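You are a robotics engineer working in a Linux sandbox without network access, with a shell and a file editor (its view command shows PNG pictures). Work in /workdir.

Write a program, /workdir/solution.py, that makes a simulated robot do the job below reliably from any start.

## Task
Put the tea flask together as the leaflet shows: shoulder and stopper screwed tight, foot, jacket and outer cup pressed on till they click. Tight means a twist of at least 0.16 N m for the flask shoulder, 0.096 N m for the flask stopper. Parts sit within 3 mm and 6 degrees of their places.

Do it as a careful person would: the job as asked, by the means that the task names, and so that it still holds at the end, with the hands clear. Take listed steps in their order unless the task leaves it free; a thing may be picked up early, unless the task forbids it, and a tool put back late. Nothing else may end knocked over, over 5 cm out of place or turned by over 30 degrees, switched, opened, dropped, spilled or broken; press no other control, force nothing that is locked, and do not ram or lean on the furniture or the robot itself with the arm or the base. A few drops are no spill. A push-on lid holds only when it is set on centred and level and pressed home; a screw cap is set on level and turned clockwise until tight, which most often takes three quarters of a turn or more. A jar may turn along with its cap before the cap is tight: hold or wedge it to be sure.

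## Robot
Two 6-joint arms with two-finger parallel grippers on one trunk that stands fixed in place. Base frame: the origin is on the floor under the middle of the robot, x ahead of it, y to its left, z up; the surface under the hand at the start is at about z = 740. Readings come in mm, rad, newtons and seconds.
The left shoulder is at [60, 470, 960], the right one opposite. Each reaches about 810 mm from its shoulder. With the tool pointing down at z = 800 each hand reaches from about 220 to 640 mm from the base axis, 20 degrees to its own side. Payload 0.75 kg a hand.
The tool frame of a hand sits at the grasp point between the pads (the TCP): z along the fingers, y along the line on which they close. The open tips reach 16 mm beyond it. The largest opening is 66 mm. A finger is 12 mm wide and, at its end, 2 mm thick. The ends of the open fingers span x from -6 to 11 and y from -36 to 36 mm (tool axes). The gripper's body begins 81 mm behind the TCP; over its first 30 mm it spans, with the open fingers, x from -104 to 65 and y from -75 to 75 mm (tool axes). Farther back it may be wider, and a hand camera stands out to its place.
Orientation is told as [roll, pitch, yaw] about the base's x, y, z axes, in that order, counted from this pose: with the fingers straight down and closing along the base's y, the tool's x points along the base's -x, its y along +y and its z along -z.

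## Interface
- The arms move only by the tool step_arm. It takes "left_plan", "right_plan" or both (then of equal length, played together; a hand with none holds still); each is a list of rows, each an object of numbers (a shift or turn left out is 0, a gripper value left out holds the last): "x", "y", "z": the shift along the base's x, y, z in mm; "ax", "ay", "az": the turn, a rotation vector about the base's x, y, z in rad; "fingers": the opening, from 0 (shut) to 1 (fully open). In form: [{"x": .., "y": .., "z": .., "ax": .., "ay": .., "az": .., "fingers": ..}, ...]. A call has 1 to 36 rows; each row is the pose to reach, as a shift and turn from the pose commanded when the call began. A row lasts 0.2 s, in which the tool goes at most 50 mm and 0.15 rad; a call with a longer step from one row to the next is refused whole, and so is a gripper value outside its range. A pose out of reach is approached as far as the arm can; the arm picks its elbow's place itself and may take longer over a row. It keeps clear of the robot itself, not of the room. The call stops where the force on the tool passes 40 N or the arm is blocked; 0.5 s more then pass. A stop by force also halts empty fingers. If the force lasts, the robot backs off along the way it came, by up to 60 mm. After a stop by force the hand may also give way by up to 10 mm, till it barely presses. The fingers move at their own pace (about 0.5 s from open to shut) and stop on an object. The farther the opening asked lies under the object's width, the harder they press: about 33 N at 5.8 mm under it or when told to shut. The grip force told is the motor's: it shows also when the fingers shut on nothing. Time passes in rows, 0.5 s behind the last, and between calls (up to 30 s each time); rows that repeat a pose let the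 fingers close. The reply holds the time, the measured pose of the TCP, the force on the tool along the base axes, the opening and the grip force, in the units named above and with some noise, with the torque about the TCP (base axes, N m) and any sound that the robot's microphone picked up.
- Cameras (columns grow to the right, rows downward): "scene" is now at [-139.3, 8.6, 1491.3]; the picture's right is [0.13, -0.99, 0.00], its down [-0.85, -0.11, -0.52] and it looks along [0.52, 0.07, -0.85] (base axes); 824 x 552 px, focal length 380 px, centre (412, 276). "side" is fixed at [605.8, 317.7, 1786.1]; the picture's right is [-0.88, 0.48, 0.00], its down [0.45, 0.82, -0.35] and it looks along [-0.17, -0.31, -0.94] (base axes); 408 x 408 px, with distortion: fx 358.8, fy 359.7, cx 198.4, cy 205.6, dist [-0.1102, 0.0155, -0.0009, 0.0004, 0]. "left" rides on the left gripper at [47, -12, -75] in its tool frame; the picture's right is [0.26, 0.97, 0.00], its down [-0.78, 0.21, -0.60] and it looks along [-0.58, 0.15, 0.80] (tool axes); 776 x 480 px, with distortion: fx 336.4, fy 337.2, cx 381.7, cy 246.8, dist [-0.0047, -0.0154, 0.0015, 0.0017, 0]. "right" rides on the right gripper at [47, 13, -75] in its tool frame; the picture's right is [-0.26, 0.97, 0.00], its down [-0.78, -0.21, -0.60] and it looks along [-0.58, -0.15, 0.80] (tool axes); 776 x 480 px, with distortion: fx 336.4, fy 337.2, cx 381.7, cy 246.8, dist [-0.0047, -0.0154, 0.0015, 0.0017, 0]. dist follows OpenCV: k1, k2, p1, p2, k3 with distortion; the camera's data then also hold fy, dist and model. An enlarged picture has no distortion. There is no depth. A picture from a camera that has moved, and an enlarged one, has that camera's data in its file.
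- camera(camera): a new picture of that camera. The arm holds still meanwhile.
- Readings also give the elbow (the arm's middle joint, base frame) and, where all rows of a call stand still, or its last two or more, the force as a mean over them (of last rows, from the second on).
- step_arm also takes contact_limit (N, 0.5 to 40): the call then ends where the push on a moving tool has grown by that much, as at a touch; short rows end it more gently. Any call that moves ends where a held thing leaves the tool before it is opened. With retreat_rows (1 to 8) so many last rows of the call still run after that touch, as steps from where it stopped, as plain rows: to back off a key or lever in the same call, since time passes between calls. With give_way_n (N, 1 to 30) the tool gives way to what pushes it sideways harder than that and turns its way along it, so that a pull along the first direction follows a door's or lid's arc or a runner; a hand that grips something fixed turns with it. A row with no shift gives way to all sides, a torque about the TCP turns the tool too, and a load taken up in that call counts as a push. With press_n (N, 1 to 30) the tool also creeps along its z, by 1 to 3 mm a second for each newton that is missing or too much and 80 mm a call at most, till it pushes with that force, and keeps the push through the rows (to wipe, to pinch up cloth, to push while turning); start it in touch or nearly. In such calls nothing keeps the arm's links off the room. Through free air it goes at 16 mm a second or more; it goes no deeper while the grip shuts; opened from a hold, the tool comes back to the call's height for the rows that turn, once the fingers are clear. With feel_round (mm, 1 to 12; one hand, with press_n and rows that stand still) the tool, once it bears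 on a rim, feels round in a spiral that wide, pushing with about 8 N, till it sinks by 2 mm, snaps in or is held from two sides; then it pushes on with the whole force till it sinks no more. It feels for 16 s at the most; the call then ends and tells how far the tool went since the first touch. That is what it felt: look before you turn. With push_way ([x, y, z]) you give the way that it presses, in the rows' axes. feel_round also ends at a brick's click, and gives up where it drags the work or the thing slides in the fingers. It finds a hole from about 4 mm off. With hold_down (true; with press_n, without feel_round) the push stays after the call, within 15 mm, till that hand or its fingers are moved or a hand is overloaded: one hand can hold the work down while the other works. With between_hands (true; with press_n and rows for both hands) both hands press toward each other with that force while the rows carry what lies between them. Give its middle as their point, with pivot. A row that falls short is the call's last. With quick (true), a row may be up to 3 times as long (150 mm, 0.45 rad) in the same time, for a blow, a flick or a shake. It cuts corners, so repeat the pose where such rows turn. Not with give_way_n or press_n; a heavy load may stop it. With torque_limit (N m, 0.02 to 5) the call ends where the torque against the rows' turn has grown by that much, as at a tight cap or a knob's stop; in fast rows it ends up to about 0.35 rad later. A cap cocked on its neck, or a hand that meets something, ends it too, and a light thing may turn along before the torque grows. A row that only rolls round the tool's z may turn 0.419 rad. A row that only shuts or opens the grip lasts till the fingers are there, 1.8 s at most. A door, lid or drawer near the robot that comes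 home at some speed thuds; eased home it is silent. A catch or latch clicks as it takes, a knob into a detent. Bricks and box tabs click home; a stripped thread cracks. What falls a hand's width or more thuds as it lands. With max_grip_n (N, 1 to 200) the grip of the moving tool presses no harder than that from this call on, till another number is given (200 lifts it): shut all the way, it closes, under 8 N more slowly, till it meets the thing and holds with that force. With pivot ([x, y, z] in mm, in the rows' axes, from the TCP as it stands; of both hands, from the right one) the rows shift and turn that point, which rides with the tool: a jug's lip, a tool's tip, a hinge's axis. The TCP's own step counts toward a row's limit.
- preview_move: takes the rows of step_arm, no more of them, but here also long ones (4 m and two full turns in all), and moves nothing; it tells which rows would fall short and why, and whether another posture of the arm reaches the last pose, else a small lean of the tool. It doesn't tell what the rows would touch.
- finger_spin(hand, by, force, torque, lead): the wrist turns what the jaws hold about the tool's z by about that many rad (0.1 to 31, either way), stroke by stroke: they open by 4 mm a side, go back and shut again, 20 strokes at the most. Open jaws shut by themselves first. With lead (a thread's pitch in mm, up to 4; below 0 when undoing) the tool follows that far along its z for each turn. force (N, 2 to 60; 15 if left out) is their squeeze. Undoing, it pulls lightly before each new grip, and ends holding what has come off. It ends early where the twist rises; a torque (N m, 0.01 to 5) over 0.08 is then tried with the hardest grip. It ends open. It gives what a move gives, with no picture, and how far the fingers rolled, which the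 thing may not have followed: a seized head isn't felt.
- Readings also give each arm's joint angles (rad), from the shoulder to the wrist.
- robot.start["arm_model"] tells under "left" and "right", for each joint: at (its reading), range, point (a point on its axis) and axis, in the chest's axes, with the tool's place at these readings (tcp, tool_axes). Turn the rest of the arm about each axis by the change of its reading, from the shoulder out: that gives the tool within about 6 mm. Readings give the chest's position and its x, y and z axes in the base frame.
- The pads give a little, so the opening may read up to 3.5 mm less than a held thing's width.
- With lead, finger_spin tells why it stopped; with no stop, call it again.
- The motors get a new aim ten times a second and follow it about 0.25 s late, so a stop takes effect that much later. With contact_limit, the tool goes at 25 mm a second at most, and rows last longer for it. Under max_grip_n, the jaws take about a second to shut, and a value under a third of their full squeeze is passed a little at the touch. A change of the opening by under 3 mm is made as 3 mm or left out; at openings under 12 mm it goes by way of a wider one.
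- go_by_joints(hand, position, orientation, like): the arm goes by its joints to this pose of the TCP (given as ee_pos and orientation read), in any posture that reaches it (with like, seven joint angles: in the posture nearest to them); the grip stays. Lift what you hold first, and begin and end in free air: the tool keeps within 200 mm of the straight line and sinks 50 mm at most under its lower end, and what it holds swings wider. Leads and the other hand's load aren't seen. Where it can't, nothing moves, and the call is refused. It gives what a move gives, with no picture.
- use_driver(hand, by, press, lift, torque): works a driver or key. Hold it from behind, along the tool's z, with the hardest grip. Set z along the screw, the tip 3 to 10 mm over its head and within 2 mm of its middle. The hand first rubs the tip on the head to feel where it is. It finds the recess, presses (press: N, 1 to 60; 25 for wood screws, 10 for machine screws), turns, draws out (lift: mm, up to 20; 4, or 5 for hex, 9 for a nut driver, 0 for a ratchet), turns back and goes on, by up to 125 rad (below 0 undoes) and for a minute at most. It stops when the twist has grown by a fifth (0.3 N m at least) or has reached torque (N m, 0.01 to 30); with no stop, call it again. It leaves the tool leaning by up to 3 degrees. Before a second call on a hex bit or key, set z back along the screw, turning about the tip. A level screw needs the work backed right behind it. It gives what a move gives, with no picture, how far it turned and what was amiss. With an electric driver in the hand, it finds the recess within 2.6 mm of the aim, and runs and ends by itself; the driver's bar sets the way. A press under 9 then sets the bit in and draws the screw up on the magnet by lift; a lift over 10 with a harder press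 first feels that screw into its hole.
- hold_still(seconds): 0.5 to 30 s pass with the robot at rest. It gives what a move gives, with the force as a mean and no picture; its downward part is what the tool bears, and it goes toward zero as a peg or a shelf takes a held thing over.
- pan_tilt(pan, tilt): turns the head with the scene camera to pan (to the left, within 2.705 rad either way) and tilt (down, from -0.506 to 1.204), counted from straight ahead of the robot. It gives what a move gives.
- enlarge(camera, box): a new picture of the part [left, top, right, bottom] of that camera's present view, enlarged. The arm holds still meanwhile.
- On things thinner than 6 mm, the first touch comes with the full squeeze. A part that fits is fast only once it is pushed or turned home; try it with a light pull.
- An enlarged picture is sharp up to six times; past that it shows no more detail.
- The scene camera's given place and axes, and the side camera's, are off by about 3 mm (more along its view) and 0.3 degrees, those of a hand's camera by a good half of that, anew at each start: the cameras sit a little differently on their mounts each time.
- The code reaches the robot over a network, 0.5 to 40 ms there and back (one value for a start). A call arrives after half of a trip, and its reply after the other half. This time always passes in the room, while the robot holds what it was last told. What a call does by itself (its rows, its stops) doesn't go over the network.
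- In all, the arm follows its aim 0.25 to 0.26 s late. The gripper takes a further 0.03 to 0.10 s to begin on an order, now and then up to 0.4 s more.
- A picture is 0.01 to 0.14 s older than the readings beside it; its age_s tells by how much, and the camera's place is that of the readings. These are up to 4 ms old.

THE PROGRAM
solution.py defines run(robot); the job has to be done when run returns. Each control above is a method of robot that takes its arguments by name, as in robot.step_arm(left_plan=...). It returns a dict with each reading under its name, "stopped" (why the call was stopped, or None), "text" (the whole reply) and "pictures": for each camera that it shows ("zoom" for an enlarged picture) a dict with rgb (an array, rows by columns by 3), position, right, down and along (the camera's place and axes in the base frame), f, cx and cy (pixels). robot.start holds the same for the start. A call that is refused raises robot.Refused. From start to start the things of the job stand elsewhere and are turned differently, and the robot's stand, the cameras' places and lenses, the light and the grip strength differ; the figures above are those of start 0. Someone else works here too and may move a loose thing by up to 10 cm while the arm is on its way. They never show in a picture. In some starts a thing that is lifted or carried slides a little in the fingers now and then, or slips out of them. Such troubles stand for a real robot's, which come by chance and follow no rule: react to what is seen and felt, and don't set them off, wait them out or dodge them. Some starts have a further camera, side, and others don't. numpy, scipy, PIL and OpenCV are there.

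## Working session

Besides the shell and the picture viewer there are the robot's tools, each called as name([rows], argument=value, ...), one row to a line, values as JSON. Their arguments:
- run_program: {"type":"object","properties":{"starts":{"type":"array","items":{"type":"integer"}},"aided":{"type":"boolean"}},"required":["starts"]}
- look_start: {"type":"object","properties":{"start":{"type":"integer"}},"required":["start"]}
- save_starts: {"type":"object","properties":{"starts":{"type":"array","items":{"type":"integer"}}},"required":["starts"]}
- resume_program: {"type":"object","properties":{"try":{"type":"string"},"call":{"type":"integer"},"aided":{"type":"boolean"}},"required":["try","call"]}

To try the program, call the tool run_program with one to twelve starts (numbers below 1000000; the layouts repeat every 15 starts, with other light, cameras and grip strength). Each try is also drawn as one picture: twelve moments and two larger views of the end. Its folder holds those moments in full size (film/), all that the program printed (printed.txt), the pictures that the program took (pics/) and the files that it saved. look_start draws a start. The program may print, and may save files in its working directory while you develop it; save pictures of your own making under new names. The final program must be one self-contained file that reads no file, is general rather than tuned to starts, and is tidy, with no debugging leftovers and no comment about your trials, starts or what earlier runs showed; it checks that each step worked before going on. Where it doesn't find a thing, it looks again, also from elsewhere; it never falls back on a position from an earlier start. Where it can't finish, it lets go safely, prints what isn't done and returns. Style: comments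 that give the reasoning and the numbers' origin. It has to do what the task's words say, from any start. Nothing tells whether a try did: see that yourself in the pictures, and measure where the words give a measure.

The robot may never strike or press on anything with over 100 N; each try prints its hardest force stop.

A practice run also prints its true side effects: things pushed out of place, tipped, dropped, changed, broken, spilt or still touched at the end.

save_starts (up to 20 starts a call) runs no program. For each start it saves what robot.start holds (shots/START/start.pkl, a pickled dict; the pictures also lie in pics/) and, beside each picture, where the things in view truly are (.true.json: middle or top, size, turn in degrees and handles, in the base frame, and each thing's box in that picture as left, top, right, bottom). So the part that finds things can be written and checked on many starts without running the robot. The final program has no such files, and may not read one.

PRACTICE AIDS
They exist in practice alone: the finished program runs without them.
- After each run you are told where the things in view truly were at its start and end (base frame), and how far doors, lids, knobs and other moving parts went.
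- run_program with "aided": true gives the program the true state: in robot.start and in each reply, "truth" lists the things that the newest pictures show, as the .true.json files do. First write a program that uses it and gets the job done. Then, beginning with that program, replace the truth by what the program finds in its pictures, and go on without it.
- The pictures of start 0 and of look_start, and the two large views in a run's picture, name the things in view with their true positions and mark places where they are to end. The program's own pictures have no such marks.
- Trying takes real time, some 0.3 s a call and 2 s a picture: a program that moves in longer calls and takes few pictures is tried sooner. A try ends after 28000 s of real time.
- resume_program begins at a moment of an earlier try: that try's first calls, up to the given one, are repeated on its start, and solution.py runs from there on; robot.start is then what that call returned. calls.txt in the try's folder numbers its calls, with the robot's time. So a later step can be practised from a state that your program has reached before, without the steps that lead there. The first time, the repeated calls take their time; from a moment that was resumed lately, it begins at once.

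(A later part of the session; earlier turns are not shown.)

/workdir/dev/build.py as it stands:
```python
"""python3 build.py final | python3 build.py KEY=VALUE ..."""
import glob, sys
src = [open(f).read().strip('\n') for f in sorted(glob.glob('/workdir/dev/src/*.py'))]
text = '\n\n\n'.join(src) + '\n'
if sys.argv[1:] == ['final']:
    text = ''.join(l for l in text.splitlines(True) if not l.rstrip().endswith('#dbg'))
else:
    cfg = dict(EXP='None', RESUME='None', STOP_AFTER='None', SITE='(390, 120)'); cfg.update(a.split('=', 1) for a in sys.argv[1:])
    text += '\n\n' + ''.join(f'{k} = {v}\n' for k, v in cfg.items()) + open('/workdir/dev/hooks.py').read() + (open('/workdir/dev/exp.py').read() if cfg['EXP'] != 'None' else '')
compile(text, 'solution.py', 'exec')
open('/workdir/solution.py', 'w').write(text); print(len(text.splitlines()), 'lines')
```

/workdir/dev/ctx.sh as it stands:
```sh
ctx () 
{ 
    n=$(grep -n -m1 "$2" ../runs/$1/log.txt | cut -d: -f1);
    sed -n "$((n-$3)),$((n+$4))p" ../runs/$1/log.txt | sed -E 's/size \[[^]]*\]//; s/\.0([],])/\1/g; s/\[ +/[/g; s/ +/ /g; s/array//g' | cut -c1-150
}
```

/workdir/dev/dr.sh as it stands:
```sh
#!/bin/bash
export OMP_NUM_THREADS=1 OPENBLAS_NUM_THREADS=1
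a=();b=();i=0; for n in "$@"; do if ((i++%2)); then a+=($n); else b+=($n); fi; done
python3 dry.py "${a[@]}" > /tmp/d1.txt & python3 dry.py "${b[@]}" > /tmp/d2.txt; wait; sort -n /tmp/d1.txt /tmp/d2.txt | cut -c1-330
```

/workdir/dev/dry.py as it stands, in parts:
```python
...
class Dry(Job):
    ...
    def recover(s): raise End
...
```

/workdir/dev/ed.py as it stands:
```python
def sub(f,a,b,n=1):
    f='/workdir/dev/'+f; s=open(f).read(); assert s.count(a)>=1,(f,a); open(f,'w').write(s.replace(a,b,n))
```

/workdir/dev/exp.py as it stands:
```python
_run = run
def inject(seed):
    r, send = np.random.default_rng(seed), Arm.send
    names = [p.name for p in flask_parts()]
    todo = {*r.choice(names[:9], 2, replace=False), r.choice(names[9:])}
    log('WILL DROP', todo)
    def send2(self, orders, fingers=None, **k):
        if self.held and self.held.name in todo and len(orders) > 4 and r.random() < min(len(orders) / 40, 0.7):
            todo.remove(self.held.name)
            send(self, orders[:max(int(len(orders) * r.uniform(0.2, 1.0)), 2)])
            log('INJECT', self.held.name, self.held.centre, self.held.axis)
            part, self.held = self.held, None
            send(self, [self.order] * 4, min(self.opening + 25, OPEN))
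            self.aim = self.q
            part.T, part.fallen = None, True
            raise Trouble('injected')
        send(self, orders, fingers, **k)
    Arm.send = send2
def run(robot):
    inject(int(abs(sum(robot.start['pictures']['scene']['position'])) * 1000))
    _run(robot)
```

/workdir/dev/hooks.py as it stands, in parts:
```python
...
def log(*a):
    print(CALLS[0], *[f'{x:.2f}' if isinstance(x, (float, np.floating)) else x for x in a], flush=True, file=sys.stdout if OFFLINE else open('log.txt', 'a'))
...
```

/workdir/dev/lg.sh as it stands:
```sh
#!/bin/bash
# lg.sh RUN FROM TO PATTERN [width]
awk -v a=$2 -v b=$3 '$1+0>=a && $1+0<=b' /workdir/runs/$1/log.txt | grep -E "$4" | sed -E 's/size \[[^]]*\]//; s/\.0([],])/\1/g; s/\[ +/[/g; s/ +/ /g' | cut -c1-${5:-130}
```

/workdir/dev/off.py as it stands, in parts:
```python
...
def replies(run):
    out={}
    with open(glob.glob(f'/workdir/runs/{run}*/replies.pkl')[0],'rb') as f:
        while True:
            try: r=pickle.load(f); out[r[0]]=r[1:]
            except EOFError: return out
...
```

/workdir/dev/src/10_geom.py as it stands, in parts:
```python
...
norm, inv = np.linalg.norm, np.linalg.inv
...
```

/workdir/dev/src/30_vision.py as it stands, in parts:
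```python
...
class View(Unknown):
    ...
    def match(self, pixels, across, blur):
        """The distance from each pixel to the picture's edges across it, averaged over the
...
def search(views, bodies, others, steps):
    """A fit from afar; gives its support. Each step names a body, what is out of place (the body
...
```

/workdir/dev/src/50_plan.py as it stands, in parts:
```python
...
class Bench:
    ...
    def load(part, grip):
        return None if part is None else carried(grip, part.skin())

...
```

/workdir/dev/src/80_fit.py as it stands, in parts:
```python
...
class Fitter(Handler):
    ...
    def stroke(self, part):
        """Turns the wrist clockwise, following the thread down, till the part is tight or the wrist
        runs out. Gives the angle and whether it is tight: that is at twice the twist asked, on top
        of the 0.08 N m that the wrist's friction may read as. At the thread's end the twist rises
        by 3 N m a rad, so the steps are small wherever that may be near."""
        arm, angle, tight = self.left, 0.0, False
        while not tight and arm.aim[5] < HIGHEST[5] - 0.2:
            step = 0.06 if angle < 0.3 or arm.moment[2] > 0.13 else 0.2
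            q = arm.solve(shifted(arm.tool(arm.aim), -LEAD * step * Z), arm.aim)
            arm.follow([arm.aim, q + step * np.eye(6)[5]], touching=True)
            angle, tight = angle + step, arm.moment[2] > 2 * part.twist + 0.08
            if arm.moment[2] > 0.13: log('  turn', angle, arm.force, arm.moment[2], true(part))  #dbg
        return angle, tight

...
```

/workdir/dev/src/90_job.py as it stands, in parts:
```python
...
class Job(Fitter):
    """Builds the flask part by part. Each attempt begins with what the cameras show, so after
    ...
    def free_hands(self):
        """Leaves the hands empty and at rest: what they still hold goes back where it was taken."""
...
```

run_program(starts=[113,114,115,116,117,118,119,120,121,122,123,124])

```text
start 113: the program ran to its end; ended at 1774 s after 1022 calls; force stops 0; side effects: none; picture: runs/038_start113/film.png
truly, at the start (base frame, mm): flask boot middle [562.0, 227.0, 746.0], turned 114.0 degrees; liner cushion middle [513.0, 642.0, 752.0], turned -8.0 degrees; steel liner middle [477.0, 497.0, 764.0], turned -123.0 degrees; carry loop middle [499.0, -112.0, 748.0], turned -117.0 degrees; neck gasket middle [431.0, 285.0, 745.0], turned 0.0 degrees; tea strainer middle [426.0, 153.0, 767.0], turned -14.0 degrees; inner cup middle [364.0, 178.0, 764.0], turned -84.0 degrees; flask foot middle [693.0, 362.0, 755.0], turned 92.0 degrees; flask jacket middle [729.0, 545.0, 772.0], turned 120.0 degrees; flask shoulder middle [502.0, 28.0, 767.0], turned -90.0 degrees; flask stopper middle [481.0, 368.0, 753.0], turned -65.0 degrees; outer cup middle [570.0, 347.0, 766.0], turned -140.0 degrees; liner block middle [610.0, 440.0, 752.0], turned -90.0 degrees
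truly, at the end (base frame, mm): flask boot middle [337.0, 79.0, 746.0], turned 85.0 degrees; liner cushion middle [338.0, 78.0, 772.0], turned 5.0 degrees; steel liner middle [338.0, 78.0, 855.0], turned 13.0 degrees; carry loop middle [324.0, 87.0, 890.0], turned 147.0 degrees; neck gasket middle [337.0, 78.0, 925.0], turned 61.0 degrees; tea strainer middle [338.0, 78.0, 922.0], turned -57.0 degrees; flask foot middle [337.0, 79.0, 759.0], turned 135.0 degrees; flask jacket middle [337.0, 79.0, 839.0], turned 87.0 degrees; flask shoulder middle [337.0, 79.0, 933.0], turned 178.0 degrees; flask stopper middle [337.0, 79.0, 964.0], turned 175.0 degrees; outer cup middle [337.0, 79.0, 961.0], turned -80.0 degrees; liner block middle [610.0, 440.0, 752.0], turned -90.0 degrees
The flask is together.

start 114: the program ran to its end; ended at 2197 s after 1227 calls; force stops 0; side effects: none; picture: runs/038_start114/film.png
truly, at the start (base frame, mm): flask boot middle [369.0, 376.0, 746.0], turned 127.0 degrees; liner cushion middle [471.0, -68.0, 752.0], turned 111.0 degrees; steel liner middle [523.0, 33.0, 764.0], turned 132.0 degrees; carry loop middle [575.0, -171.0, 748.0], turned 8.0 degrees; neck gasket middle [409.0, -224.0, 745.0], turned -97.0 degrees; tea strainer middle [348.0, 65.0, 767.0], turned -154.0 degrees; inner cup middle [573.0, -295.0, 764.0], turned 19.0 degrees; flask foot middle [614.0, 145.0, 755.0], turned -130.0 degrees; flask jacket middle [691.0, 494.0, 772.0], turned -132.0 degrees; flask shoulder middle [346.0, -62.0, 767.0], turned 56.0 degrees; flask stopper middle [648.0, -347.0, 753.0], turned -172.0 degrees; outer cup middle [512.0, 429.0, 766.0], turned -173.0 degrees; liner block middle [610.0, 290.0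, 752.0], turned -90.0 degrees; flask leaflet middle [823.0, -170.0, 873.0], turned -91.0 degrees
truly, at the end (base frame, mm): flask boot middle [382.0, 138.0, 746.0], turned 102.0 degrees; liner cushion middle [382.0, 138.0, 772.0], turned -109.0 degrees; steel liner middle [382.0, 139.0, 855.0], turned 50.0 degrees; carry loop middle [396.0, 142.0, 890.0], turned 16.0 degrees; neck gasket middle [382.0, 139.0, 925.0], turned 85.0 degrees; tea strainer middle [382.0, 139.0, 922.0], turned -64.0 degrees; inner cup middle [382.0, 138.0, 958.0], turned 154.0 degrees; flask foot middle [382.0, 138.0, 759.0], turned -52.0 degrees; flask jacket middle [382.0, 138.0, 839.0], turned 111.0 degrees; flask shoulder middle [382.0, 138.0, 933.0], turned -31.0 degrees; flask stopper middle [382.0, 138.0, 964.0], turned 146.0 degrees; outer cup middle [382.0, 138.0, 961.0], turned -127.0 degrees
The flask is together.

start 115: the program ran to its end; ended at 1814 s after 1050 calls; force stops 0; side effects: none; picture: runs/038_start115/film.png
truly, at the start (base frame, mm): flask boot middle [440.0, 186.0, 746.0], turned -119.0 degrees; liner cushion middle [516.0, 545.0, 752.0], turned -125.0 degrees; steel liner middle [464.0, 382.0, 764.0], turned -98.0 degrees; carry loop middle [634.0, 148.0, 748.0], turned 25.0 degrees; neck gasket middle [425.0, -106.0, 745.0], turned 76.0 degrees; tea strainer middle [555.0, 329.0, 767.0], turned 129.0 degrees; inner cup middle [463.0, -27.0, 764.0], turned -130.0 degrees; flask foot middle [401.0, 492.0, 755.0], turned -123.0 degrees; flask jacket middle [745.0, 434.0, 772.0], turned 89.0 degrees; flask shoulder middle [633.0, -189.0, 767.0], turned -47.0 degrees; flask stopper middle [605.0, -2.0, 753.0], turned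 -168.0 degrees; outer cup middle [397.0, 646.0, 766.0], turned 69.0 degrees; liner block middle [610.0, 440.0, 752.0], turned -90.0 degrees
truly, at the end (base frame, mm): flask boot middle [381.0, 131.0, 746.0], turned -131.0 degrees; liner cushion middle [382.0, 131.0, 772.0], turned -105.0 degrees; steel liner middle [382.0, 131.0, 855.0], turned 6.0 degrees; carry loop middle [392.0, 141.0, 890.0], turned 44.0 degrees; neck gasket middle [382.0, 131.0, 925.0], turned -102.0 degrees; inner cup middle [382.0, 131.0, 958.0], turned -83.0 degrees; flask foot middle [381.0, 131.0, 759.0], turned -97.0 degrees; flask jacket middle [381.0, 131.0, 839.0], turned 72.0 degrees; flask shoulder middle [381.0, 131.0, 933.0], turned -106.0 degrees; flask stopper middle [381.0, 131.0, 964.0], turned -150.0 degrees; outer cup middle [381.0, 131.0, 961.0], turned 79.0 degrees; liner block middle [610.0, 440.0, 752.0], turned -90.0 degrees
shoulder: the left arm did not get there: out of reach
The flask is together.

start 116: the program ran to its end; ended at 1772 s after 1029 calls; force stops 0; side effects: none; picture: runs/038_start116/film.png
truly, at the start (base frame, mm): flask boot middle [464.0, 192.0, 746.0], turned 0.0 degrees; liner cushion middle [468.0, 302.0, 752.0], turned 2.0 degrees; steel liner middle [285.0, 379.0, 764.0], turned 27.0 degrees; carry loop middle [623.0, -208.0, 748.0], turned -75.0 degrees; neck gasket middle [389.0, -38.0, 745.0], turned -117.0 degrees; tea strainer middle [677.0, 119.0, 767.0], turned -156.0 degrees; inner cup middle [496.0, -164.0, 764.0], turned 48.0 degrees; flask foot middle [631.0, 18.0, 755.0], turned -131.0 degrees; flask jacket middle [434.0, 399.0, 772.0], turned 15.0 degrees; flask shoulder middle [560.0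, 149.0, 767.0], turned 102.0 degrees; flask stopper middle [466.0, -32.0, 753.0], turned 128.0 degrees; outer cup middle [392.0, 106.0, 766.0], turned 70.0 degrees; liner block middle [610.0, 240.0, 752.0], turned -90.0 degrees
truly, at the end (base frame, mm): flask boot middle [389.0, 139.0, 746.0], turned -9.0 degrees; liner cushion middle [389.0, 139.0, 772.0], turned 62.0 degrees; steel liner middle [389.0, 139.0, 855.0], turned 30.0 degrees; carry loop middle [400.0, 149.0, 890.0], turned 44.0 degrees; neck gasket middle [388.0, 139.0, 925.0], turned -30.0 degrees; tea strainer middle [389.0, 139.0, 922.0], turned -83.0 degrees; inner cup middle [389.0, 139.0, 958.0], turned 168.0 degrees; flask foot middle [389.0, 139.0, 759.0], turned -145.0 degrees; flask jacket middle [389.0, 139.0, 839.0], turned 119.0 degrees; flask shoulder middle [389.0, 139.0, 933.0], turned -2.0 degrees; flask stopper middle [389.0, 139.0, 964.0], turned 68.0 degrees; outer cup middle [389.0, 139.0, 961.0], turned 162.0 degrees
The flask is together.

start 117: the program ran to its end; ended at 1880 s after 1033 calls; force stops 0; side effects: none; picture: runs/038_start117/film.png
truly, at the start (base frame, mm): flask boot middle [607.0, 221.0, 746.0], turned -88.0 degrees; liner cushion middle [380.0, 414.0, 752.0], turned 147.0 degrees; steel liner middle [547.0, 209.0, 763.0], turned -11.0 degrees; carry loop middle [517.0, -235.0, 748.0], turned 7.0 degrees; neck gasket middle [560.0, 95.0, 745.0], turned 36.0 degrees; tea strainer middle [338.0, 145.0, 767.0], turned 39.0 degrees; inner cup middle [446.0, -48.0, 764.0], turned -172.0 degrees; flask foot middle [479.0, 437.0, 755.0], turned 132.0 degrees; flask jacket middle [461.0, 294.0, 772.0], turned 178.0 degrees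; flask shoulder middle [403.0, -173.0, 767.0], turned -26.0 degrees; flask stopper middle [599.0, -152.0, 753.0], turned -94.0 degrees; outer cup middle [650.0, 457.0, 766.0], turned -93.0 degrees
truly, at the end (base frame, mm): flask boot middle [389.0, 124.0, 746.0], turned -114.0 degrees; liner cushion middle [390.0, 123.0, 772.0], turned -175.0 degrees; steel liner middle [390.0, 124.0, 855.0], turned 67.0 degrees; carry loop middle [401.0, 133.0, 890.0], turned 37.0 degrees; neck gasket middle [389.0, 124.0, 925.0], turned 130.0 degrees; tea strainer middle [390.0, 124.0, 922.0], turned 119.0 degrees; inner cup middle [390.0, 124.0, 958.0], turned -62.0 degrees; flask foot middle [389.0, 124.0, 759.0], turned 127.0 degrees; flask jacket middle [389.0, 124.0, 839.0], turned 78.0 degrees; flask shoulder middle [389.0, 124.0, 933.0], turned -108.0 degrees; flask stopper middle [389.0, 124.0, 964.0], turned -144.0 degrees; outer cup middle [389.0, 124.0, 961.0], turned 101.0 degrees
inner cup: the inner cup is not where it was
The flask is together.

start 118: the program ran to its end; ended at 2005 s after 1137 calls; force stops 0; side effects: none; picture: runs/038_start118/film.png
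truly, at the start (base frame, mm): flask boot middle [508.0, 278.0, 746.0], turned -114.0 degrees; liner cushion middle [723.0, 401.0, 752.0], turned 52.0 degrees; steel liner middle [395.0, 320.0, 764.0], turned 67.0 degrees; carry loop middle [580.0, -39.0, 748.0], turned -57.0 degrees; neck gasket middle [581.0, -153.0, 745.0], turned 134.0 degrees; tea strainer middle [574.0, 111.0, 767.0], turned 17.0 degrees; inner cup middle [471.0, -76.0, 764.0], turned -11.0 degrees; flask foot middle [624.0, 200.0, 755.0], turned -53.0 degrees; flask jacket middle [401.0, 407.0, 772.0], turned -34.0 degrees; flask shoulder middle [359.0, 170.0, 767.0], turned -167.0 degrees; flask stopper middle [453.0, 109.0, 753.0], turned -29.0 degrees; outer cup middle [468.0, 578.0, 766.0], turned 47.0 degrees; liner block middle [610.0, 390.0, 752.0], turned -90.0 degrees
truly, at the end (base frame, mm): flask boot middle [346.0, 146.0, 746.0], turned -137.0 degrees; liner cushion middle [345.0, 147.0, 772.0], turned 103.0 degrees; steel liner middle [345.0, 147.0, 855.0], turned 0.0 degrees; carry loop middle [359.0, 154.0, 890.0], turned 29.0 degrees; neck gasket middle [345.0, 147.0, 925.0], turned -45.0 degrees; tea strainer middle [345.0, 147.0, 922.0], turned 91.0 degrees; inner cup middle [346.0, 146.0, 958.0], turned 50.0 degrees; flask foot middle [346.0, 146.0, 759.0], turned 5.0 degrees; flask jacket middle [346.0, 146.0, 839.0], turned 106.0 degrees; flask shoulder middle [346.0, 146.0, 933.0], turned 93.0 degrees; flask stopper middle [346.0, 146.0, 964.0], turned -120.0 degrees; outer cup middle [346.0, 146.0, 961.0], turned 77.0 degrees
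liner: the left arm did not get there: stopped in row 9 (left hand): the held thing left the tool; the commanded pose is now the measured one
The flask is together.

start 119: the program ran to its end; ended at 2027 s after 1085 calls; force stops 0; side effects: none; picture: runs/038_start119/film.png
truly, at the start (base frame, mm): flask boot middle [360.0, 167.0, 746.0], turned -61.0 degrees; liner cushion middle [475.0, 289.0, 752.0], turned 12.0 degrees; steel liner middle [362.0, 474.0, 764.0], turned 20.0 degrees; carry loop middle [391.0, -27.0, 748.0], turned 25.0 degrees; neck gasket middle [453.0, 175.0, 745.0], turned 7.0 degrees; tea strainer middle [536.0, -45.0, 767.0], turned -171.0 degrees; inner cup middle [371.0, -158.0, 764.0], turned -104.0 degrees; flask foot middle [527.0, 66.0, 755.0], turned -133.0 degrees; flask jacket middle [715.0, 205.0, 772.0], turned 78.0 degrees; flask shoulder middle [594.0, 230.0, 767.0], turned 104.0 degrees; flask stopper middle [526.0, -266.0, 753.0], turned -20.0 degrees; outer cup middle [337.0, 273.0, 766.0], turned 72.0 degrees; liner block middle [610.0, 340.0, 752.0], turned -90.0 degrees
truly, at the end (base frame, mm): flask boot middle [346.0, 119.0, 746.0], turned -68.0 degrees; liner cushion middle [347.0, 118.0, 772.0], turned 71.0 degrees; steel liner middle [347.0, 119.0, 855.0], turned 6.0 degrees; carry loop middle [360.0, 125.0, 890.0], turned 27.0 degrees; neck gasket middle [347.0, 119.0, 925.0], turned 53.0 degrees; tea strainer middle [347.0, 119.0, 922.0], turned -83.0 degrees; inner cup middle [347.0, 119.0, 958.0], turned -16.0 degrees; flask foot middle [346.0, 119.0, 759.0], turned -63.0 degrees; flask jacket middle [346.0, 119.0, 839.0], turned 89.0 degrees; flask shoulder middle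 [346.0, 119.0, 933.0], turned -18.0 degrees; outer cup middle [346.0, 119.0, 961.0], turned 146.0 degrees
The flask is together.

start 120: the program ran to its end; ended at 1950 s after 1076 calls; force stops 0; side effects: none; picture: runs/038_start120/film.png
truly, at the start (base frame, mm): flask boot middle [537.0, 70.0, 746.0], turned 22.0 degrees; liner cushion middle [631.0, 151.0, 752.0], turned -52.0 degrees; steel liner middle [375.0, 269.0, 764.0], turned -146.0 degrees; carry loop middle [457.0, -291.0, 748.0], turned 63.0 degrees; neck gasket middle [393.0, -18.0, 745.0], turned 147.0 degrees; tea strainer middle [522.0, -10.0, 767.0], turned -5.0 degrees; inner cup middle [449.0, -174.0, 764.0], turned 50.0 degrees; flask foot middle [537.0, 203.0, 755.0], turned -169.0 degrees; flask jacket middle [277.0, 268.0, 772.0], turned 101.0 degrees; flask shoulder middle [291.0, -50.0, 767.0], turned 9.0 degrees; flask stopper middle [609.0, -89.0, 753.0], turned -34.0 degrees; outer cup middle [377.0, 471.0, 766.0], turned -74.0 degrees; liner block middle [610.0, 290.0, 752.0], turned -90.0 degrees
truly, at the end (base frame, mm): flask boot middle [330.0, 93.0, 746.0], turned -38.0 degrees; liner cushion middle [331.0, 92.0, 772.0], turned 26.0 degrees; steel liner middle [331.0, 93.0, 855.0], turned -31.0 degrees; carry loop middle [341.0, 103.0, 890.0], turned 42.0 degrees; neck gasket middle [330.0, 93.0, 925.0], turned -92.0 degrees; tea strainer middle [331.0, 93.0, 922.0], turned 89.0 degrees; inner cup middle [331.0, 93.0, 958.0], turned 154.0 degrees; flask foot middle [330.0, 93.0, 759.0], turned -95.0 degrees; flask jacket middle [330.0, 93.0, 839.0], turned 104.0 degrees; flask shoulder middle [330.0, 93.0, 933.0], turned -66.0 degrees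; flask stopper middle [330.0, 93.0, 964.0], turned -61.0 degrees; outer cup middle [330.0, 93.0, 961.0], turned -29.0 degrees
The flask is together.

start 121: the program ran to its end; ended at 1926 s after 1039 calls; force stops 0; side effects: none; picture: runs/038_start121/film.png
truly, at the start (base frame, mm): flask boot middle [431.0, 326.0, 746.0], turned -146.0 degrees; liner cushion middle [536.0, 318.0, 752.0], turned 84.0 degrees; steel liner middle [442.0, 207.0, 764.0], turned -98.0 degrees; carry loop middle [319.0, -87.0, 748.0], turned 83.0 degrees; neck gasket middle [619.0, -286.0, 745.0], turned -13.0 degrees; tea strainer middle [513.0, -22.0, 767.0], turned 165.0 degrees; inner cup middle [582.0, 92.0, 764.0], turned 84.0 degrees; flask foot middle [314.0, 475.0, 755.0], turned 27.0 degrees; flask jacket middle [747.0, 315.0, 772.0], turned 88.0 degrees; flask shoulder middle [445.0, 82.0, 767.0], turned -46.0 degrees; flask stopper middle [494.0, -180.0, 753.0], turned 24.0 degrees; outer cup middle [567.0, 532.0, 766.0], turned -168.0 degrees; liner block middle [610.0, 340.0, 752.0], turned -90.0 degrees
truly, at the end (base frame, mm): flask boot middle [338.0, 156.0, 746.0], turned -173.0 degrees; liner cushion middle [337.0, 156.0, 772.0], turned 125.0 degrees; steel liner middle [337.0, 156.0, 855.0], turned -2.0 degrees; carry loop middle [347.0, 168.0, 890.0], turned 53.0 degrees; neck gasket middle [337.0, 155.0, 925.0], turned 94.0 degrees; tea strainer middle [337.0, 156.0, 922.0], turned -91.0 degrees; inner cup middle [338.0, 155.0, 958.0], turned 161.0 degrees; flask foot middle [338.0, 156.0, 759.0], turned 69.0 degrees; flask jacket middle [338.0, 156.0, 839.0], turned 112.0 degrees; flask shoulder middle [338.0, 156.0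, 933.0], turned -137.0 degrees; flask stopper middle [338.0, 156.0, 964.0], turned -41.0 degrees; outer cup middle [338.0, 156.0, 961.0], turned -134.0 degrees
The flask is together.

start 122: the program ran to its end; ended at 2056 s after 1090 calls; force stops 0; side effects: none; picture: runs/038_start122/film.png
truly, at the start (base frame, mm): flask boot middle [542.0, 17.0, 746.0], turned -87.0 degrees; liner cushion middle [691.0, 231.0, 752.0], turned -152.0 degrees; steel liner middle [507.0, 330.0, 764.0], turned 6.0 degrees; carry loop middle [538.0, -223.0, 748.0], turned -89.0 degrees; neck gasket middle [359.0, 5.0, 745.0], turned -47.0 degrees; tea strainer middle [542.0, -91.0, 767.0], turned -10.0 degrees; inner cup middle [264.0, 64.0, 764.0], turned -18.0 degrees; flask foot middle [475.0, 110.0, 755.0], turned 80.0 degrees; flask jacket middle [449.0, 218.0, 772.0], turned 158.0 degrees; flask shoulder middle [451.0, -136.0, 767.0], turned 6.0 degrees; flask stopper middle [607.0, 191.0, 753.0], turned -126.0 degrees; outer cup middle [503.0, 505.0, 766.0], turned 26.0 degrees
truly, at the end (base frame, mm): flask boot middle [357.0, 155.0, 746.0], turned -91.0 degrees; liner cushion middle [357.0, 155.0, 772.0], turned -89.0 degrees; steel liner middle [357.0, 155.0, 855.0], turned 19.0 degrees; carry loop middle [368.0, 165.0, 890.0], turned 47.0 degrees; neck gasket middle [356.0, 156.0, 925.0], turned 55.0 degrees; tea strainer middle [356.0, 155.0, 922.0], turned -109.0 degrees; inner cup middle [358.0, 155.0, 958.0], turned 28.0 degrees; flask foot middle [357.0, 155.0, 759.0], turned 155.0 degrees; flask jacket middle [357.0, 155.0, 839.0], turned 114.0 degrees; flask shoulder middle [357.0, 155.0, 933.0], turned -53.0 degrees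; flask stopper middle [357.0, 155.0, 964.0], turned 129.0 degrees; outer cup middle [357.0, 155.0, 961.0], turned 61.0 degrees
The flask is together.

start 123: the program ran to its end; ended at 1965 s after 1070 calls; force stops 0; side effects: none; picture: runs/038_start123/film.png
truly, at the start (base frame, mm): flask boot middle [654.0, 194.0, 746.0], turned -8.0 degrees; liner cushion middle [519.0, 210.0, 752.0], turned 143.0 degrees; steel liner middle [269.0, 313.0, 764.0], turned 56.0 degrees; carry loop middle [512.0, -187.0, 748.0], turned 172.0 degrees; neck gasket middle [621.0, 302.0, 745.0], turned -148.0 degrees; tea strainer middle [551.0, 16.0, 767.0], turned 65.0 degrees; inner cup middle [407.0, -106.0, 764.0], turned -96.0 degrees; flask foot middle [300.0, 509.0, 755.0], turned 32.0 degrees; flask jacket middle [352.0, 389.0, 772.0], turned 95.0 degrees; flask shoulder middle [344.0, 65.0, 767.0], turned 104.0 degrees; flask stopper middle [620.0, -29.0, 753.0], turned 54.0 degrees; outer cup middle [427.0, 263.0, 766.0], turned -92.0 degrees; liner block middle [610.0, 390.0, 752.0], turned -90.0 degrees
truly, at the end (base frame, mm): flask boot middle [373.0, 129.0, 746.0], turned -93.0 degrees; liner cushion middle [373.0, 129.0, 772.0], turned -112.0 degrees; steel liner middle [373.0, 129.0, 855.0], turned 62.0 degrees; carry loop middle [358.0, 130.0, 890.0], turned 179.0 degrees; neck gasket middle [372.0, 129.0, 925.0], turned 122.0 degrees; tea strainer middle [373.0, 129.0, 922.0], turned -175.0 degrees; inner cup middle [374.0, 129.0, 958.0], turned 8.0 degrees; flask foot middle [373.0, 129.0, 759.0], turned 98.0 degrees; flask jacket middle [373.0, 129.0, 839.0], turned -170.0 degrees; flask shoulder middle [373.0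, 129.0, 933.0], turned 54.0 degrees; flask stopper middle [373.0, 129.0, 964.0], turned 98.0 degrees; outer cup middle [373.0, 129.0, 961.0], turned -16.0 degrees
gasket: the left arm did not get there: stopped in row 21 (left hand): the held thing left the tool; the commanded pose is now the measured one
The flask is together.

start 124: the program ran to its end; ended at 1902 s after 1072 calls; force stops 0; side effects: none; picture: runs/038_start124/film.png
truly, at the start (base frame, mm): flask boot middle [354.0, 171.0, 746.0], turned 64.0 degrees; liner cushion middle [458.0, 477.0, 752.0], turned 122.0 degrees; steel liner middle [396.0, 104.0, 764.0], turned 137.0 degrees; carry loop middle [601.0, -45.0, 748.0], turned -139.0 degrees; neck gasket middle [653.0, 224.0, 745.0], turned 156.0 degrees; tea strainer middle [365.0, -90.0, 767.0], turned -9.0 degrees; inner cup middle [489.0, -266.0, 764.0], turned 36.0 degrees; flask foot middle [518.0, 264.0, 755.0], turned 94.0 degrees; flask jacket middle [316.0, 329.0, 772.0], turned 91.0 degrees; flask shoulder middle [561.0, 121.0, 767.0], turned 22.0 degrees; flask stopper middle [275.0, -102.0, 753.0], turned 138.0 degrees; outer cup middle [756.0, 385.0, 766.0], turned -4.0 degrees
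truly, at the end (base frame, mm): flask boot middle [378.0, 147.0, 746.0], turned 63.0 degrees; liner cushion middle [378.0, 146.0, 772.0], turned 166.0 degrees; steel liner middle [378.0, 147.0, 855.0], turned 61.0 degrees; carry loop middle [387.0, 159.0, 890.0], turned 49.0 degrees; neck gasket middle [378.0, 146.0, 925.0], turned -27.0 degrees; tea strainer middle [378.0, 147.0, 922.0], turned 87.0 degrees; inner cup middle [378.0, 147.0, 958.0], turned 156.0 degrees; flask foot middle [378.0, 147.0, 759.0], turned 153.0 degrees; flask jacket middle [378.0, 147.0, 839.0], turned 117.0 degrees; flask shoulder middle [378.0, 147.0, 933.0], turned -83.0 degrees; flask stopper middle [378.0, 147.0, 964.0], turned 3.0 degrees; outer cup middle [378.0, 147.0, 961.0], turned 48.0 degrees
gasket: the left arm did not get there: stopped in row 12 (left hand): the held thing left the tool; the commanded pose is now the measured one
The flask is together.
```

```bash
cd /workdir/dev; python3 build.py final; cat > st_run.py <<'E'
import glob,re,sys,pickle,numpy as np
for run in sorted(glob.glob('/workdir/runs/'+sys.argv[1])):
    L=open(run+'/log.txt').read().split('\n'); o=[]
    for i,l in enumerate(L):
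        if ' stroke ' in l:
            w=l.split(); m=re.search(r'\] (-?[\d.]+)',L[i-1]) if ' turn ' in L[i-1] else None
            o.append(f"{float(w[2]):.1f}"+(f":{m[1]}" if w[3]=='True' and m else ''))
    snd=[re.search(r'heard: ([a-z, ]+)',l)[1] for l in L if 'heard:' in l]
    F=open(run+'/replies.pkl','rb'); mf=0; mm=0
    while True:
        try: n,name,kw,r=pickle.load(F)
        except EOFError: break
        if 'left_ft_force' in r: mf=max(mf,np.linalg.norm(r['left_ft_force']),np.linalg.norm(r['right_ft_force'])); mm=max(mm,r['left_moment'][2])
    print(run[-3:],' '.join(o),'|',','.join(snd),f'| F {mf:.0f} M {mm:.2f} risen',sum('risen' in l for l in L),'landed',sum(' landed ' in l for l in L),'tips',[l.split()[3] for l in L if 'loop tips' in l])
E
python3 st_run.py '038*'; source ctx.sh; ctx 038_start115 "out of reach" 4 1
```

```text
2328 lines
113 4.5 5.0:0.49 0.1:0.66 4.7 4.8:0.60 0.1:0.63 | snap,snap,snap | F 35 M 0.66 risen 0 landed 11 tips ['0.27']
114 4.3 5.3:0.41 0.1:0.53 4.5 5.0:0.43 0.1:0.46 | snap,snap,snap | F 33 M 0.53 risen 0 landed 11 tips ['3.70', '3.48', '2.80', '0.84']
115 4.5 5.1:0.43 4.5 5.0:0.77 0.1:0.54 | snap,snap,snap | F 34 M 0.77 risen 0 landed 12 tips ['0.21']
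116 4.3 5.2:0.48 0.1:0.50 4.3 5.2:0.60 0.1:0.61 | snap,snap,snap | F 31 M 0.61 risen 0 landed 11 tips ['1.61']
117 4.5 5.0:0.44 0.1:0.43 4.5 5.0:0.45 0.1:0.53 | snap,snap,snap | F 33 M 0.53 risen 0 landed 13 tips ['0.38']
118 4.3 5.2:0.77 0.1:0.66 4.5 4.9:0.29 0.1:0.77 | snap,snap,snap | F 34 M 0.77 risen 0 landed 11 tips ['0.27']
119 4.3 5.2:0.49 0.1:0.57 4.3 5.2:0.50 0.1:0.57 | snap,snap,snap | F 35 M 0.57 risen 0 landed 11 tips ['0.82']
120 4.5 5.0:0.47 0.1:0.68 4.5 5.0:0.32 0.1:0.54 | snap,snap,snap | F 34 M 0.68 risen 1 landed 11 tips ['0.50']
121 4.5 5.0:0.49 0.1:0.46 4.3 5.2:0.35 0.1:0.59 | snap,snap,snap | F 30 M 0.59 risen 0 landed 11 tips ['0.03']
122 4.3 5.2:0.46 0.1:0.49 4.5 5.0:0.62 0.1:0.60 | snap,snap,snap | F 32 M 0.62 risen 0 landed 11 tips ['0.70']
123 4.5 5.0:0.57 0.1:0.55 4.3 5.2:0.72 0.1:0.78 | snap,snap,thud,snap | F 31 M 0.78 risen 0 landed 11 tips ['0.85']
124 4.3 5.1:0.53 0.1:0.85 4.5 5.0:0.75 0.1:0.72 | snap,snap,snap | F 35 M 0.85 risen 1 landed 11 tips ['0.25']
732 miss 0 [-2.30 1.36 1.09] 0.30
734 sight left shoulder [-0.15 0.17 -0.10] [0.07 0.10 0.01] support 0.84
734 miss 0 [-0.78 0.47 -0.86] 0.44
736 turn 0.06 [-2.98 2.59 0.35] 0.70 
737 !! step_arm ["left hand out of reach, approached as far as the arm can: row 1 (row 1: the arm can't take that pose from this posture; short by 0.0
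737 TROUBLE shoulder the left arm did not get there: out of reach
```

```bash
cd /workdir/dev; cat dry.py | cut -c1-220; nproc
```

```text
"""Kinematic dry run of the planner: python3 dry.py n1 n2 ... (>=100: random layouts)"""
from off import *
import json,time,traceback
def layout(n):
    if n<15:
        S={}
        for f in sorted(glob.glob(f'/workdir/shots/{n}/pics/*.true.json')):
            d=json.load(open(f))
            for t in (d if isinstance(d,list) else d.get('things',d)): S[t['name']]=t
        return S
    r=np.random.default_rng(n); base=layout(n%15); S={k:v for k,v in base.items() if k not in dbg.TRUE.values() or k=='liner block'}
    pool=np.array([t['centre'][:2] for m in range(15) for k,t in layout(m).items() if k in dbg.TRUE.values() and k!='liner block'])
    placed=[pillar(S.get('liner block',dict(centre=[610,340]))['centre'],45,24)]; W=walls(S)
    for p in sorted(flask_parts(),key=lambda p:-p.height):
        while True:
            xy=pool[r.integers(len(pool))]+r.normal(size=2)*25
            t=dict(name=dbg.TRUE[p.name],centre=[*xy,740+(p.radius if p.long else p.height/2)],yaw=r.uniform(-180,180),tilt=90*p.long)
            p.T=dbg.true_pose(t,p.height); P=carried(p.T,p.skin())
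            if 255<xy[0]<760 and P[:,0].min()>195 and W.query(P[:,:2])[0].min()>25 and min(o.distances(P).min() for o in placed)>18: break
        placed.append(p); S[t['name']]=t
    return S
REAL=pickle.load(open('/workdir/dev/walls.pkl','rb'))
def walls(S):
    c=S.get('flask leaflet',dict(centre=[760,-110]))['centre']
    return cKDTree([(x,y) for x in range(int(c[0])-95,1000,8) for y in range(int(c[1])-215,int(c[1])+215,8)]+[(x,y) for x in range(835,900,8) for y in range(405,740,8)])
def send(s,orders,fingers=None,**k):
    s.order=s.read=np.array(orders[-1])
    if fingers is not None: s.opening=fingers or s.want
    if s.held: s.held.T=s.T@s.grip
    if ((s.read<LOWEST-.1)|(s.read>HIGHEST+.1)).any(): EV.append(f'LIMIT {s.name} {s.read}')
def settle(s,q): s.order=s.read=s.aim=q
Arm.send,Arm.settle,Arm.lag=send,settle,lambda s,q:0*q
class FE:
    def __init__(s,robot,arms): s.mounts={a.name:inv(a.read_pose)@camera_pose(robot.start['pictures'][a.name]) for a in arms}
    def calibrate(s,a): pass
G['Eyes']=FE; G['checkpoint']=lambda j,t:lg('==== checkpoint',t); EV=[]; rng=np.random.default_rng(0)
def lg(*a):
    if a[0]=='ferry': EV.append(f'{a[1]}:{a[2][0]}{a[4]:.0f}')
    if a[0]=='TROUBLE': EV.append(f'!!{a[1]}: {a[2]}')
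    if V and a[0] in('ferry','TROUBLE','==== checkpoint'): print(*a)
G['log']=lg; G['print']=lambda *a:None; V=os.environ.get('V')
class Dry(Job):
    def survey(s):
        b=s.bench
        s.rest()
        if b.walls is None:
            for p in b.parts: p.T=dbg.true_pose(s.S[dbg.TRUE[p.name]],p.height)
            b.lumps=[Lump(np.array([(1,1),(1,-1),(-1,1),(-1,-1)])*36.+s.S.get('liner block',dict(centre=[610,340]))['centre'][:2],25)]; b.walls=walls(s.S)
            if s.n in REAL: b.lumps=[Lump(l,25) for l in REAL[s.n]['lumps']]; b.walls=cKDTree(REAL[s.n]['walls'])
    def glance(s): pass
    def sight(s,*a,**k): pass
    def check_grip(s,a): pass
    def locate(s,p): p.T=shifted(p.T,np.r_[rng.normal(size=2)*8,0])
    def close_in(s,arm,part,grip): arm.want=grip.width; Job.close_in(s,arm,part,grip)
    def inspect(s,part,height,reach): s.watch(height)
    def lower(s,arm,depths,touch=0):
        p=arm.held
        if p: arm.slide(shifted(arm.T,-(p.excess if s.bench.on_flask(p) else 14)*Z))
        return True
    def press(s,arm,*a): arm.heard='snap'
    def screw(s,part): s.hold_flask(); s.let_go(s.right,40); part.fast=True
    def recover(s): raise End
def dry(n):
    global rng; rng=np.random.default_rng(n+int(os.environ.get("SEED",0)))
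    EV.clear(); t=time.process_time(); f=Fake(); f.Refused=ZeroDivisionError; j=Dry(f); j.S=layout(n); j.n=n
    out=1
    try: out=j.build()
    except End: pass
    print(n,'OK' if not out else 'FAIL',f'{time.process_time()-t:.0f}s',j.bench.site[:2].round(),len(EV),' '.join(EV),flush=True); return j
if __name__=='__main__':
    for n in sys.argv[1:]:
        try: dry(int(n))
        except Exception: print(n,traceback.format_exc()[-500:]); break
2
```

```bash
cd /workdir/dev; python3 - <<'E'
from ed import sub
sub('dry.py',"    def recover(s): raise End\n","    def free_hands(s):\n        if EV and EV[-1].startswith('!!'): raise End\n        Job.free_hands(s)\n")
sub('src/80_fit.py',"step = 0.06 if angle < 0.3 or","step = 0.03 if angle < 0.24 or")
sub('src/80_fit.py',"by 3 N m a rad, so","by 3 to 10 N m a rad, so")
E
grep -n "class End" *.py; python3 build.py; timeout 570 ./dr.sh $(seq 300 319) | grep -v " OK " | sed -E 's/^([0-9]+ [A-Z]+ [0-9]+s).*(!!.*)/\1 \2/'; cat /tmp/d1.txt /tmp/d2.txt | cut -c1-14 | tr '\n' ' '
```

```text
off.py:25:class End(BaseException): pass
2447 lines
301 OK 14s [ 3 303 OK 24s [ 3 305 OK 14s [ 3 307 OK 23s [ 3 309 OK 19s [ 3 311 OK 13s [ 3 313 OK 12s [ 3 315 OK 16s [ 3 317 OK 76s [ 3 319 OK 15s [ 3 300 OK 29s [ 3 302 OK 16s [ 3 304 OK 14s [ 3 306 OK 60s [ 4 308 OK 32s [ 3 310 OK 16s [ 3 312 OK 14s [ 3 314 OK 131s [  316 OK 23s [ 3 318 OK 48s [ 3 
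```

```bash
cd /workdir/dev; source ctx.sh; ctx 038_start123 "left the tool" 4 3; echo; ctx 038_start124 "left the tool" 4 3; grep -h -B2 -A4 risen ../runs/038*/log.txt | cut -c1-100
```

```text
420 sight left gasket [0.10 -0.17 0.47] [0.34 0.16 -0.01] support 0.96
420 miss 0 [0.44 0.40 -0.39] 0.25
421 gripped gasket 5.10 5.30
423 held gasket [0.52 0.03 0.39] [1.10 -0.75 -0.00] 0.99 5.10 
425 !! step_arm ['heard: thud'] stopped in row 21 (left hand): the held thing left the tool; the commanded pose is now the measured one
425 TROUBLE gasket the left arm did not get there: stopped in row 21 (left hand): the held thing left the tool; the commanded pose is now the measured
440 flask [-0.36 -0.07] [-0.35 -0.08] [0.91 0.89]
440 found gasket (([238.64, 30.02, 745.00]), ([-0.00, 0.00, 1.00])) 

409 sight left gasket [0.46 -0.12 -0.01] [-0.06 0.18 -0.00] support 0.94
409 miss 0 [-0.79 -0.74 0.63] 0.26
410 gripped gasket 4.10 5.30
412 held gasket [-0.48 -0.71 0.15] [2.06 0.09 0.01] 0.95 4.10 
414 !! step_arm [] stopped in row 12 (left hand): the held thing left the tool; the commanded pose is now the measured one
414 TROUBLE gasket the left arm did not get there: stopped in row 12 (left hand): the held thing left the tool; the commanded pose is now the measured
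426 flask [-0.20 -0.17] [-0.23 -0.20] [0.88 0.86]
426 found gasket None 
470 sight left gasket [0.46 0.07 0.54] [0.28 0.05 0.07] support 0.94
470   miss 0 [ 0.62  0.18 -0.26] 0.27
471   risen [ 0.42  1.68 -3.35] 4.10
473 sight left gasket [-2.60 -5.21 -0.49] [-0.31 -0.03 -0.19] support 0.92
473   miss 0 [-5.96 -0.78 -3.38] 0.27
476 sight left gasket [-0.07  0.15  0.42] [ 0.25  0.14 -0.02] support 0.95
476   miss 0 [ 1.41 -0.19 -0.21] 0.39
--
443 sight left gasket [-0.48 -0.00  0.21] [-0.02 -0.15 -0.12] support 0.78
443   miss 0 [-0.20 -0.21 -0.30] 0.20
444   risen [ 0.10  2.12 -2.26] 4.80
446 sight left gasket [-0.09  0.34 -0.01] [ 0.01  0.09 -0.15] support 0.79
446   miss 0 [-0.79  2.48 -2.80] 0.59
449 sight left gasket [-0.14  0.06  0.06] [-0.09 -0.06 -0.05] support 0.79
449   miss 0 [-0.68 -0.28  0.11] 0.20
```

```bash
cd /workdir/dev; python3 - <<'E'
import glob,re,numpy as np,collections
np.set_printoptions(precision=1,suppress=True,linewidth=220)
D=collections.defaultdict(list)
for f in sorted(glob.glob('/workdir/runs/03[1568]*/log.txt')):
    L=[l for l in open(f) if ' held ' in l or ' gripped ' in l]
    for a,b in zip(L,L[1:]):
        m=re.match(r'\d+ held ([a-z ]+) \[(.*?)\] \[(.*?)\] ([\d.]+) ([\d.]+)',b); n=re.match(r'\d+ held ([a-z ]+) \[(.*?)\] \[(.*?)\] ([\d.]+) ([\d.]+)',a)
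        if m and n: D[m[1]].append((float(m[2].split()[2]),np.linalg.norm(np.array(m[3].split(),float)),float(m[5])-float(n[5]),f.split('/')[3][-3:]))
for k,v in D.items():
    print(k,len(v),'dz',np.percentile([x[0] for x in v],[0,25,50,75,100]),'turn',np.percentile([x[1] for x in v],[50,90,100]),'dopen',np.percentile([x[2] for x in v],[0,50,100]),[x[3] for x in v if x[0]<-1.5 or x[1]>3])
import pickle
for run,n0 in (('038_start123',425),('038_start124',414),('036_start213',385),('035_start209',623),('036_start213',97)):
    F=open(f'/workdir/runs/{run}/replies.pkl','rb'); o=[]
    while True:
        n,name,kw,r=pickle.load(F)
        if n>=n0-4 and name=='step_arm': o.append((r['t'],[round(x) for x in r['left_ee_pos']],r['left_opening'],r['left_gripper_force'],len(kw['left_plan'])))
        if n==n0: break
    print(run,*o)
E
```

```text
foot 42 dz [-0.1  0.1  0.1  0.2  0.3] turn [0.4 0.6 0.8] dopen [-0.6  0.   0. ] []
cushion 42 dz [0.  0.1 0.2 0.3 0.5] turn [0.7 1.1 1.2] dopen [-0.7  0.   0. ] []
loop 36 dz [-1.7 -0.   0.   0.1  0.3] turn [0.1 0.3 6.8] dopen [-0.4  0.   0. ] ['103']
gasket 36 dz [-0.2  0.   0.1  0.2  0.6] turn [0.9 1.4 1.9] dopen [-0.3  0.   0.2] []
strainer 35 dz [-0.6  0.1  0.3  0.4  0.9] turn [0.8 1.5 2.1] dopen [-0.4  0.   0. ] []
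shoulder 32 dz [-0.1 -0.   0.1  0.1  0.2] turn [0.2 0.5 0.6] dopen [0. 0. 0.] []
stopper 30 dz [-4.8  0.1  0.2  0.3  0.6] turn [0.8 1.4 1.7] dopen [-1.  0.  0.] ['121', '122']
inner cup 30 dz [-2.4 -0.   0.   0.1  0.1] turn [0.1 0.3 1. ] dopen [-0.3  0.   0. ] ['101', '109']
outer cup 28 dz [-0.5 -0.1 -0.   0.   0.1] turn [0.1 0.2 0.2] dopen [-0.3  0.   0. ] []
038_start123 (714.8, [604, 296, 765], 5.1, 11.0, 6) (717.1, [604, 297, 805], 5.1, 10.9, 9) (721.5, [510, 183, 941], 5.1, 10.9, 18) (726.5, [398, 132, 986], 0.0, 25.7, 21)
038_start124 (668.4, [640, 210, 766], 4.1, 10.5, 6) (670.8, [642, 208, 808], 4.1, 11.1, 9) (675.1, [437, 123, 996], 4.1, 11.3, 18) (678.4, [386, 128, 985], 0.7, 0.0, 13)
036_start213 (756.8, [604, 314, 762], 5.4, 9.8, 6) (758.9, [607, 314, 802], 5.4, 10.1, 8) (762.5, [477, 374, 862], 0.0, 23.8, 19)
035_start209 (1118.9, [468, 190, 763], 5.0, 11.2, 6) (1121.2, [469, 191, 802], 5.0, 11.1, 9) (1125.8, [361, 160, 1044], 5.0, 10.1, 18) (1128.0, [310, 167, 1104], 0.0, 25.6, 15)
036_start213 (198.5, [450, 181, 765], 2.4, 9.7, 6) (200.7, [451, 179, 802], 2.4, 9.7, 8) (203.9, [397, 161, 806], 0.0, 24.6, 7)
```

```bash
cd /workdir/dev; cat off.py | cut -c1-200; sed -n 1,75p src/55_eyes.py | grep -n "def " ; ./lg.sh 036_start216 197 500 "inspect|checkpoint" 200 | tail -5;  ./lg.sh 036_start211 1250 1400 "inspect|checkpoint" 200 | tail -4
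```

```text
"""Offline: the program's globals with a job restored from a checkpoint."""
import glob, pickle, subprocess
from load import load
G=load(); G.update(EXP=None,RESUME=None,STOP_AFTER=None,SITE=(390,120)); exec(open('/workdir/dev/hooks.py').read(),G); G['OFFLINE']=True; globals().update(G); import dbg
class Fake:
    Refused=Exception
    def __init__(s,n=0): s.start=pickle.load(open(f'/workdir/shots/{n}/start.pkl','rb'))
def job_at(run,tag):
    G['RESUME']=glob.glob(f'/workdir/runs/{run}*/ck_{tag}.pkl')[0]
    return Job(Fake())
def traces(run):
    out=[]
    with open(glob.glob(f'/workdir/runs/{run}*/trace.pkl')[0],'rb') as f:
        while True:
            try: out.append(pickle.load(f))
            except EOFError: return out
def replies(run):
    out={}
    with open(glob.glob(f'/workdir/runs/{run}*/replies.pkl')[0],'rb') as f:
        while True:
            try: r=pickle.load(f); out[r[0]]=r[1:]
            except EOFError: return out
def unpack(reply):
    return dict(reply,pictures={k:dict(p,rgb=cv2.imdecode(p['rgb'],1)) for k,p in reply['pictures'].items()})
class End(BaseException): pass
class Replay:
    """Gives back the recorded replies; stops where the program asks for something else."""
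    class Refused(Exception): pass
    def __init__(s,run,stop=1e9):
        s.rec=replies(run); s.stop=stop; d=glob.glob(f'/workdir/runs/{run}*')[0]
        s.start=pickle.load(open(d+'/start.pkl' if os.path.exists(d+'/start.pkl') else '/workdir/shots/0/start.pkl','rb'))
    def __getattr__(s,name):
        def call(**kw):
            n=G['CALLS'][0]
            if n>s.stop or n not in s.rec or s.rec[n][0]!=name: raise End(f'{n} {name} vs {s.rec.get(n,[None])[0]}')
            return unpack(s.rec[n][2])
        return call
def replay(run,ck=None,stop=1e9):
    """ck: (run, tag) of the checkpoint to begin at"""
    G['RESUME']=ck and glob.glob(f'/workdir/runs/{ck[0]}*/ck_{ck[1]}.pkl')[0]; G['CALLS'][0]=0
    os.makedirs('/workdir/runs/999_replay',exist_ok=True); os.chdir('/workdir/runs/999_replay'); subprocess.run('rm -rf o',shell=True)
    try: G['run'](Replay(run,stop))
    except End as e: print('END',e)
11:    def __init__(self, robot, arms):
18:    def aim_head(self, point):
24:    def enlarge(self, name, T, middle, size):
35:    def blockers(arms):
46:    def from_head(self, middle, size):
51:    def overview(self):
70:    def from_hand(self, arm, middle, size, shift=0.0, twist=0.0):
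434 inspect cushion flask [0.24 -0.30] host [0.25 0.13] loose [-1.45 -0.05 3.08] [1.40 3.11 -0.00] cam [1.01 0.26 2.40] [-1.20 0.16 -0.28] [0.36 0.96 0.52 0.80] [49 99 60 129] H [0.93 69.00 0.89 67.00
436 inspect cushion flask [-0.02 -0.34] host [0.14 0.13] loose [4.37 -3.08 -0.43] [0.28 -0.15 0.01] cam [0.73 0.21 2.91] [-1.46 0.00 -0.15] [0.35 0.96 0.45 0.81] [55 99 67 128] H [0.90 53.00 0.76 88.0
464 ==== checkpoint cushion sim 1042.2 real 1509 cpu 350
468 inspect cushion flask [-0.07 -0.33] host [0.25 0.16] loose [-2.44 -1.38 7.28] [5.78 -3.39 0.01] cam [0.70 0.75 3.08] [-1.59 -0.01 -0.24] [0.40 0.97 0.50 0.80] [53 100 65 128] H [0.94 65.00 0.90 66
470 inspect cushion flask [0.02 -0.33] host [0.19 0.07] loose [-0.95 0.36 -3.39] [-0.71 0.35 -0.00] cam [0.20 -0.92 0.72] [-0.59 0.00 -0.35] [0.37 0.96 0.45 0.82] [57 97 77 121] H [0.83 48.00 0.73 71.
1260 inspect outer cup flask [-0.00 -0.02] host [0.00 0.00] loose [1.56 -1.97 -1.79] [-0.98 1.33 0.00] cam [11.51 -6.14 -0.58] [0.16 -0.31 3.49] [0.47 0.89 0.40 0.73] [117 290 149 416] H [0.00 0.00 0.
1280 ==== checkpoint outer cup sim 2554.3 real 3942 cpu 725
1284 inspect outer cup flask [0.05 -0.02] host [-0.07 -0.18] loose [1.84 -2.00 -1.75] [-0.47 0.03 -0.00] cam [12.77 -7.70 -0.73] [0.32 -0.23 3.88] [0.46 0.89 0.37 0.73] [115 291 144 416] H [0.00 0.00 
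1286 inspect outer cup flask [0.00 -0.03] host [-0.67 -0.40] loose [9.39 0.47 -4.60] [0.37 -0.84 -0.00] cam [12.33 -8.12 -1.54] [0.53 -0.36 3.86] [0.29 0.89 0.34 0.73] [70 289 108 424] H [0.90 25.00 0
```

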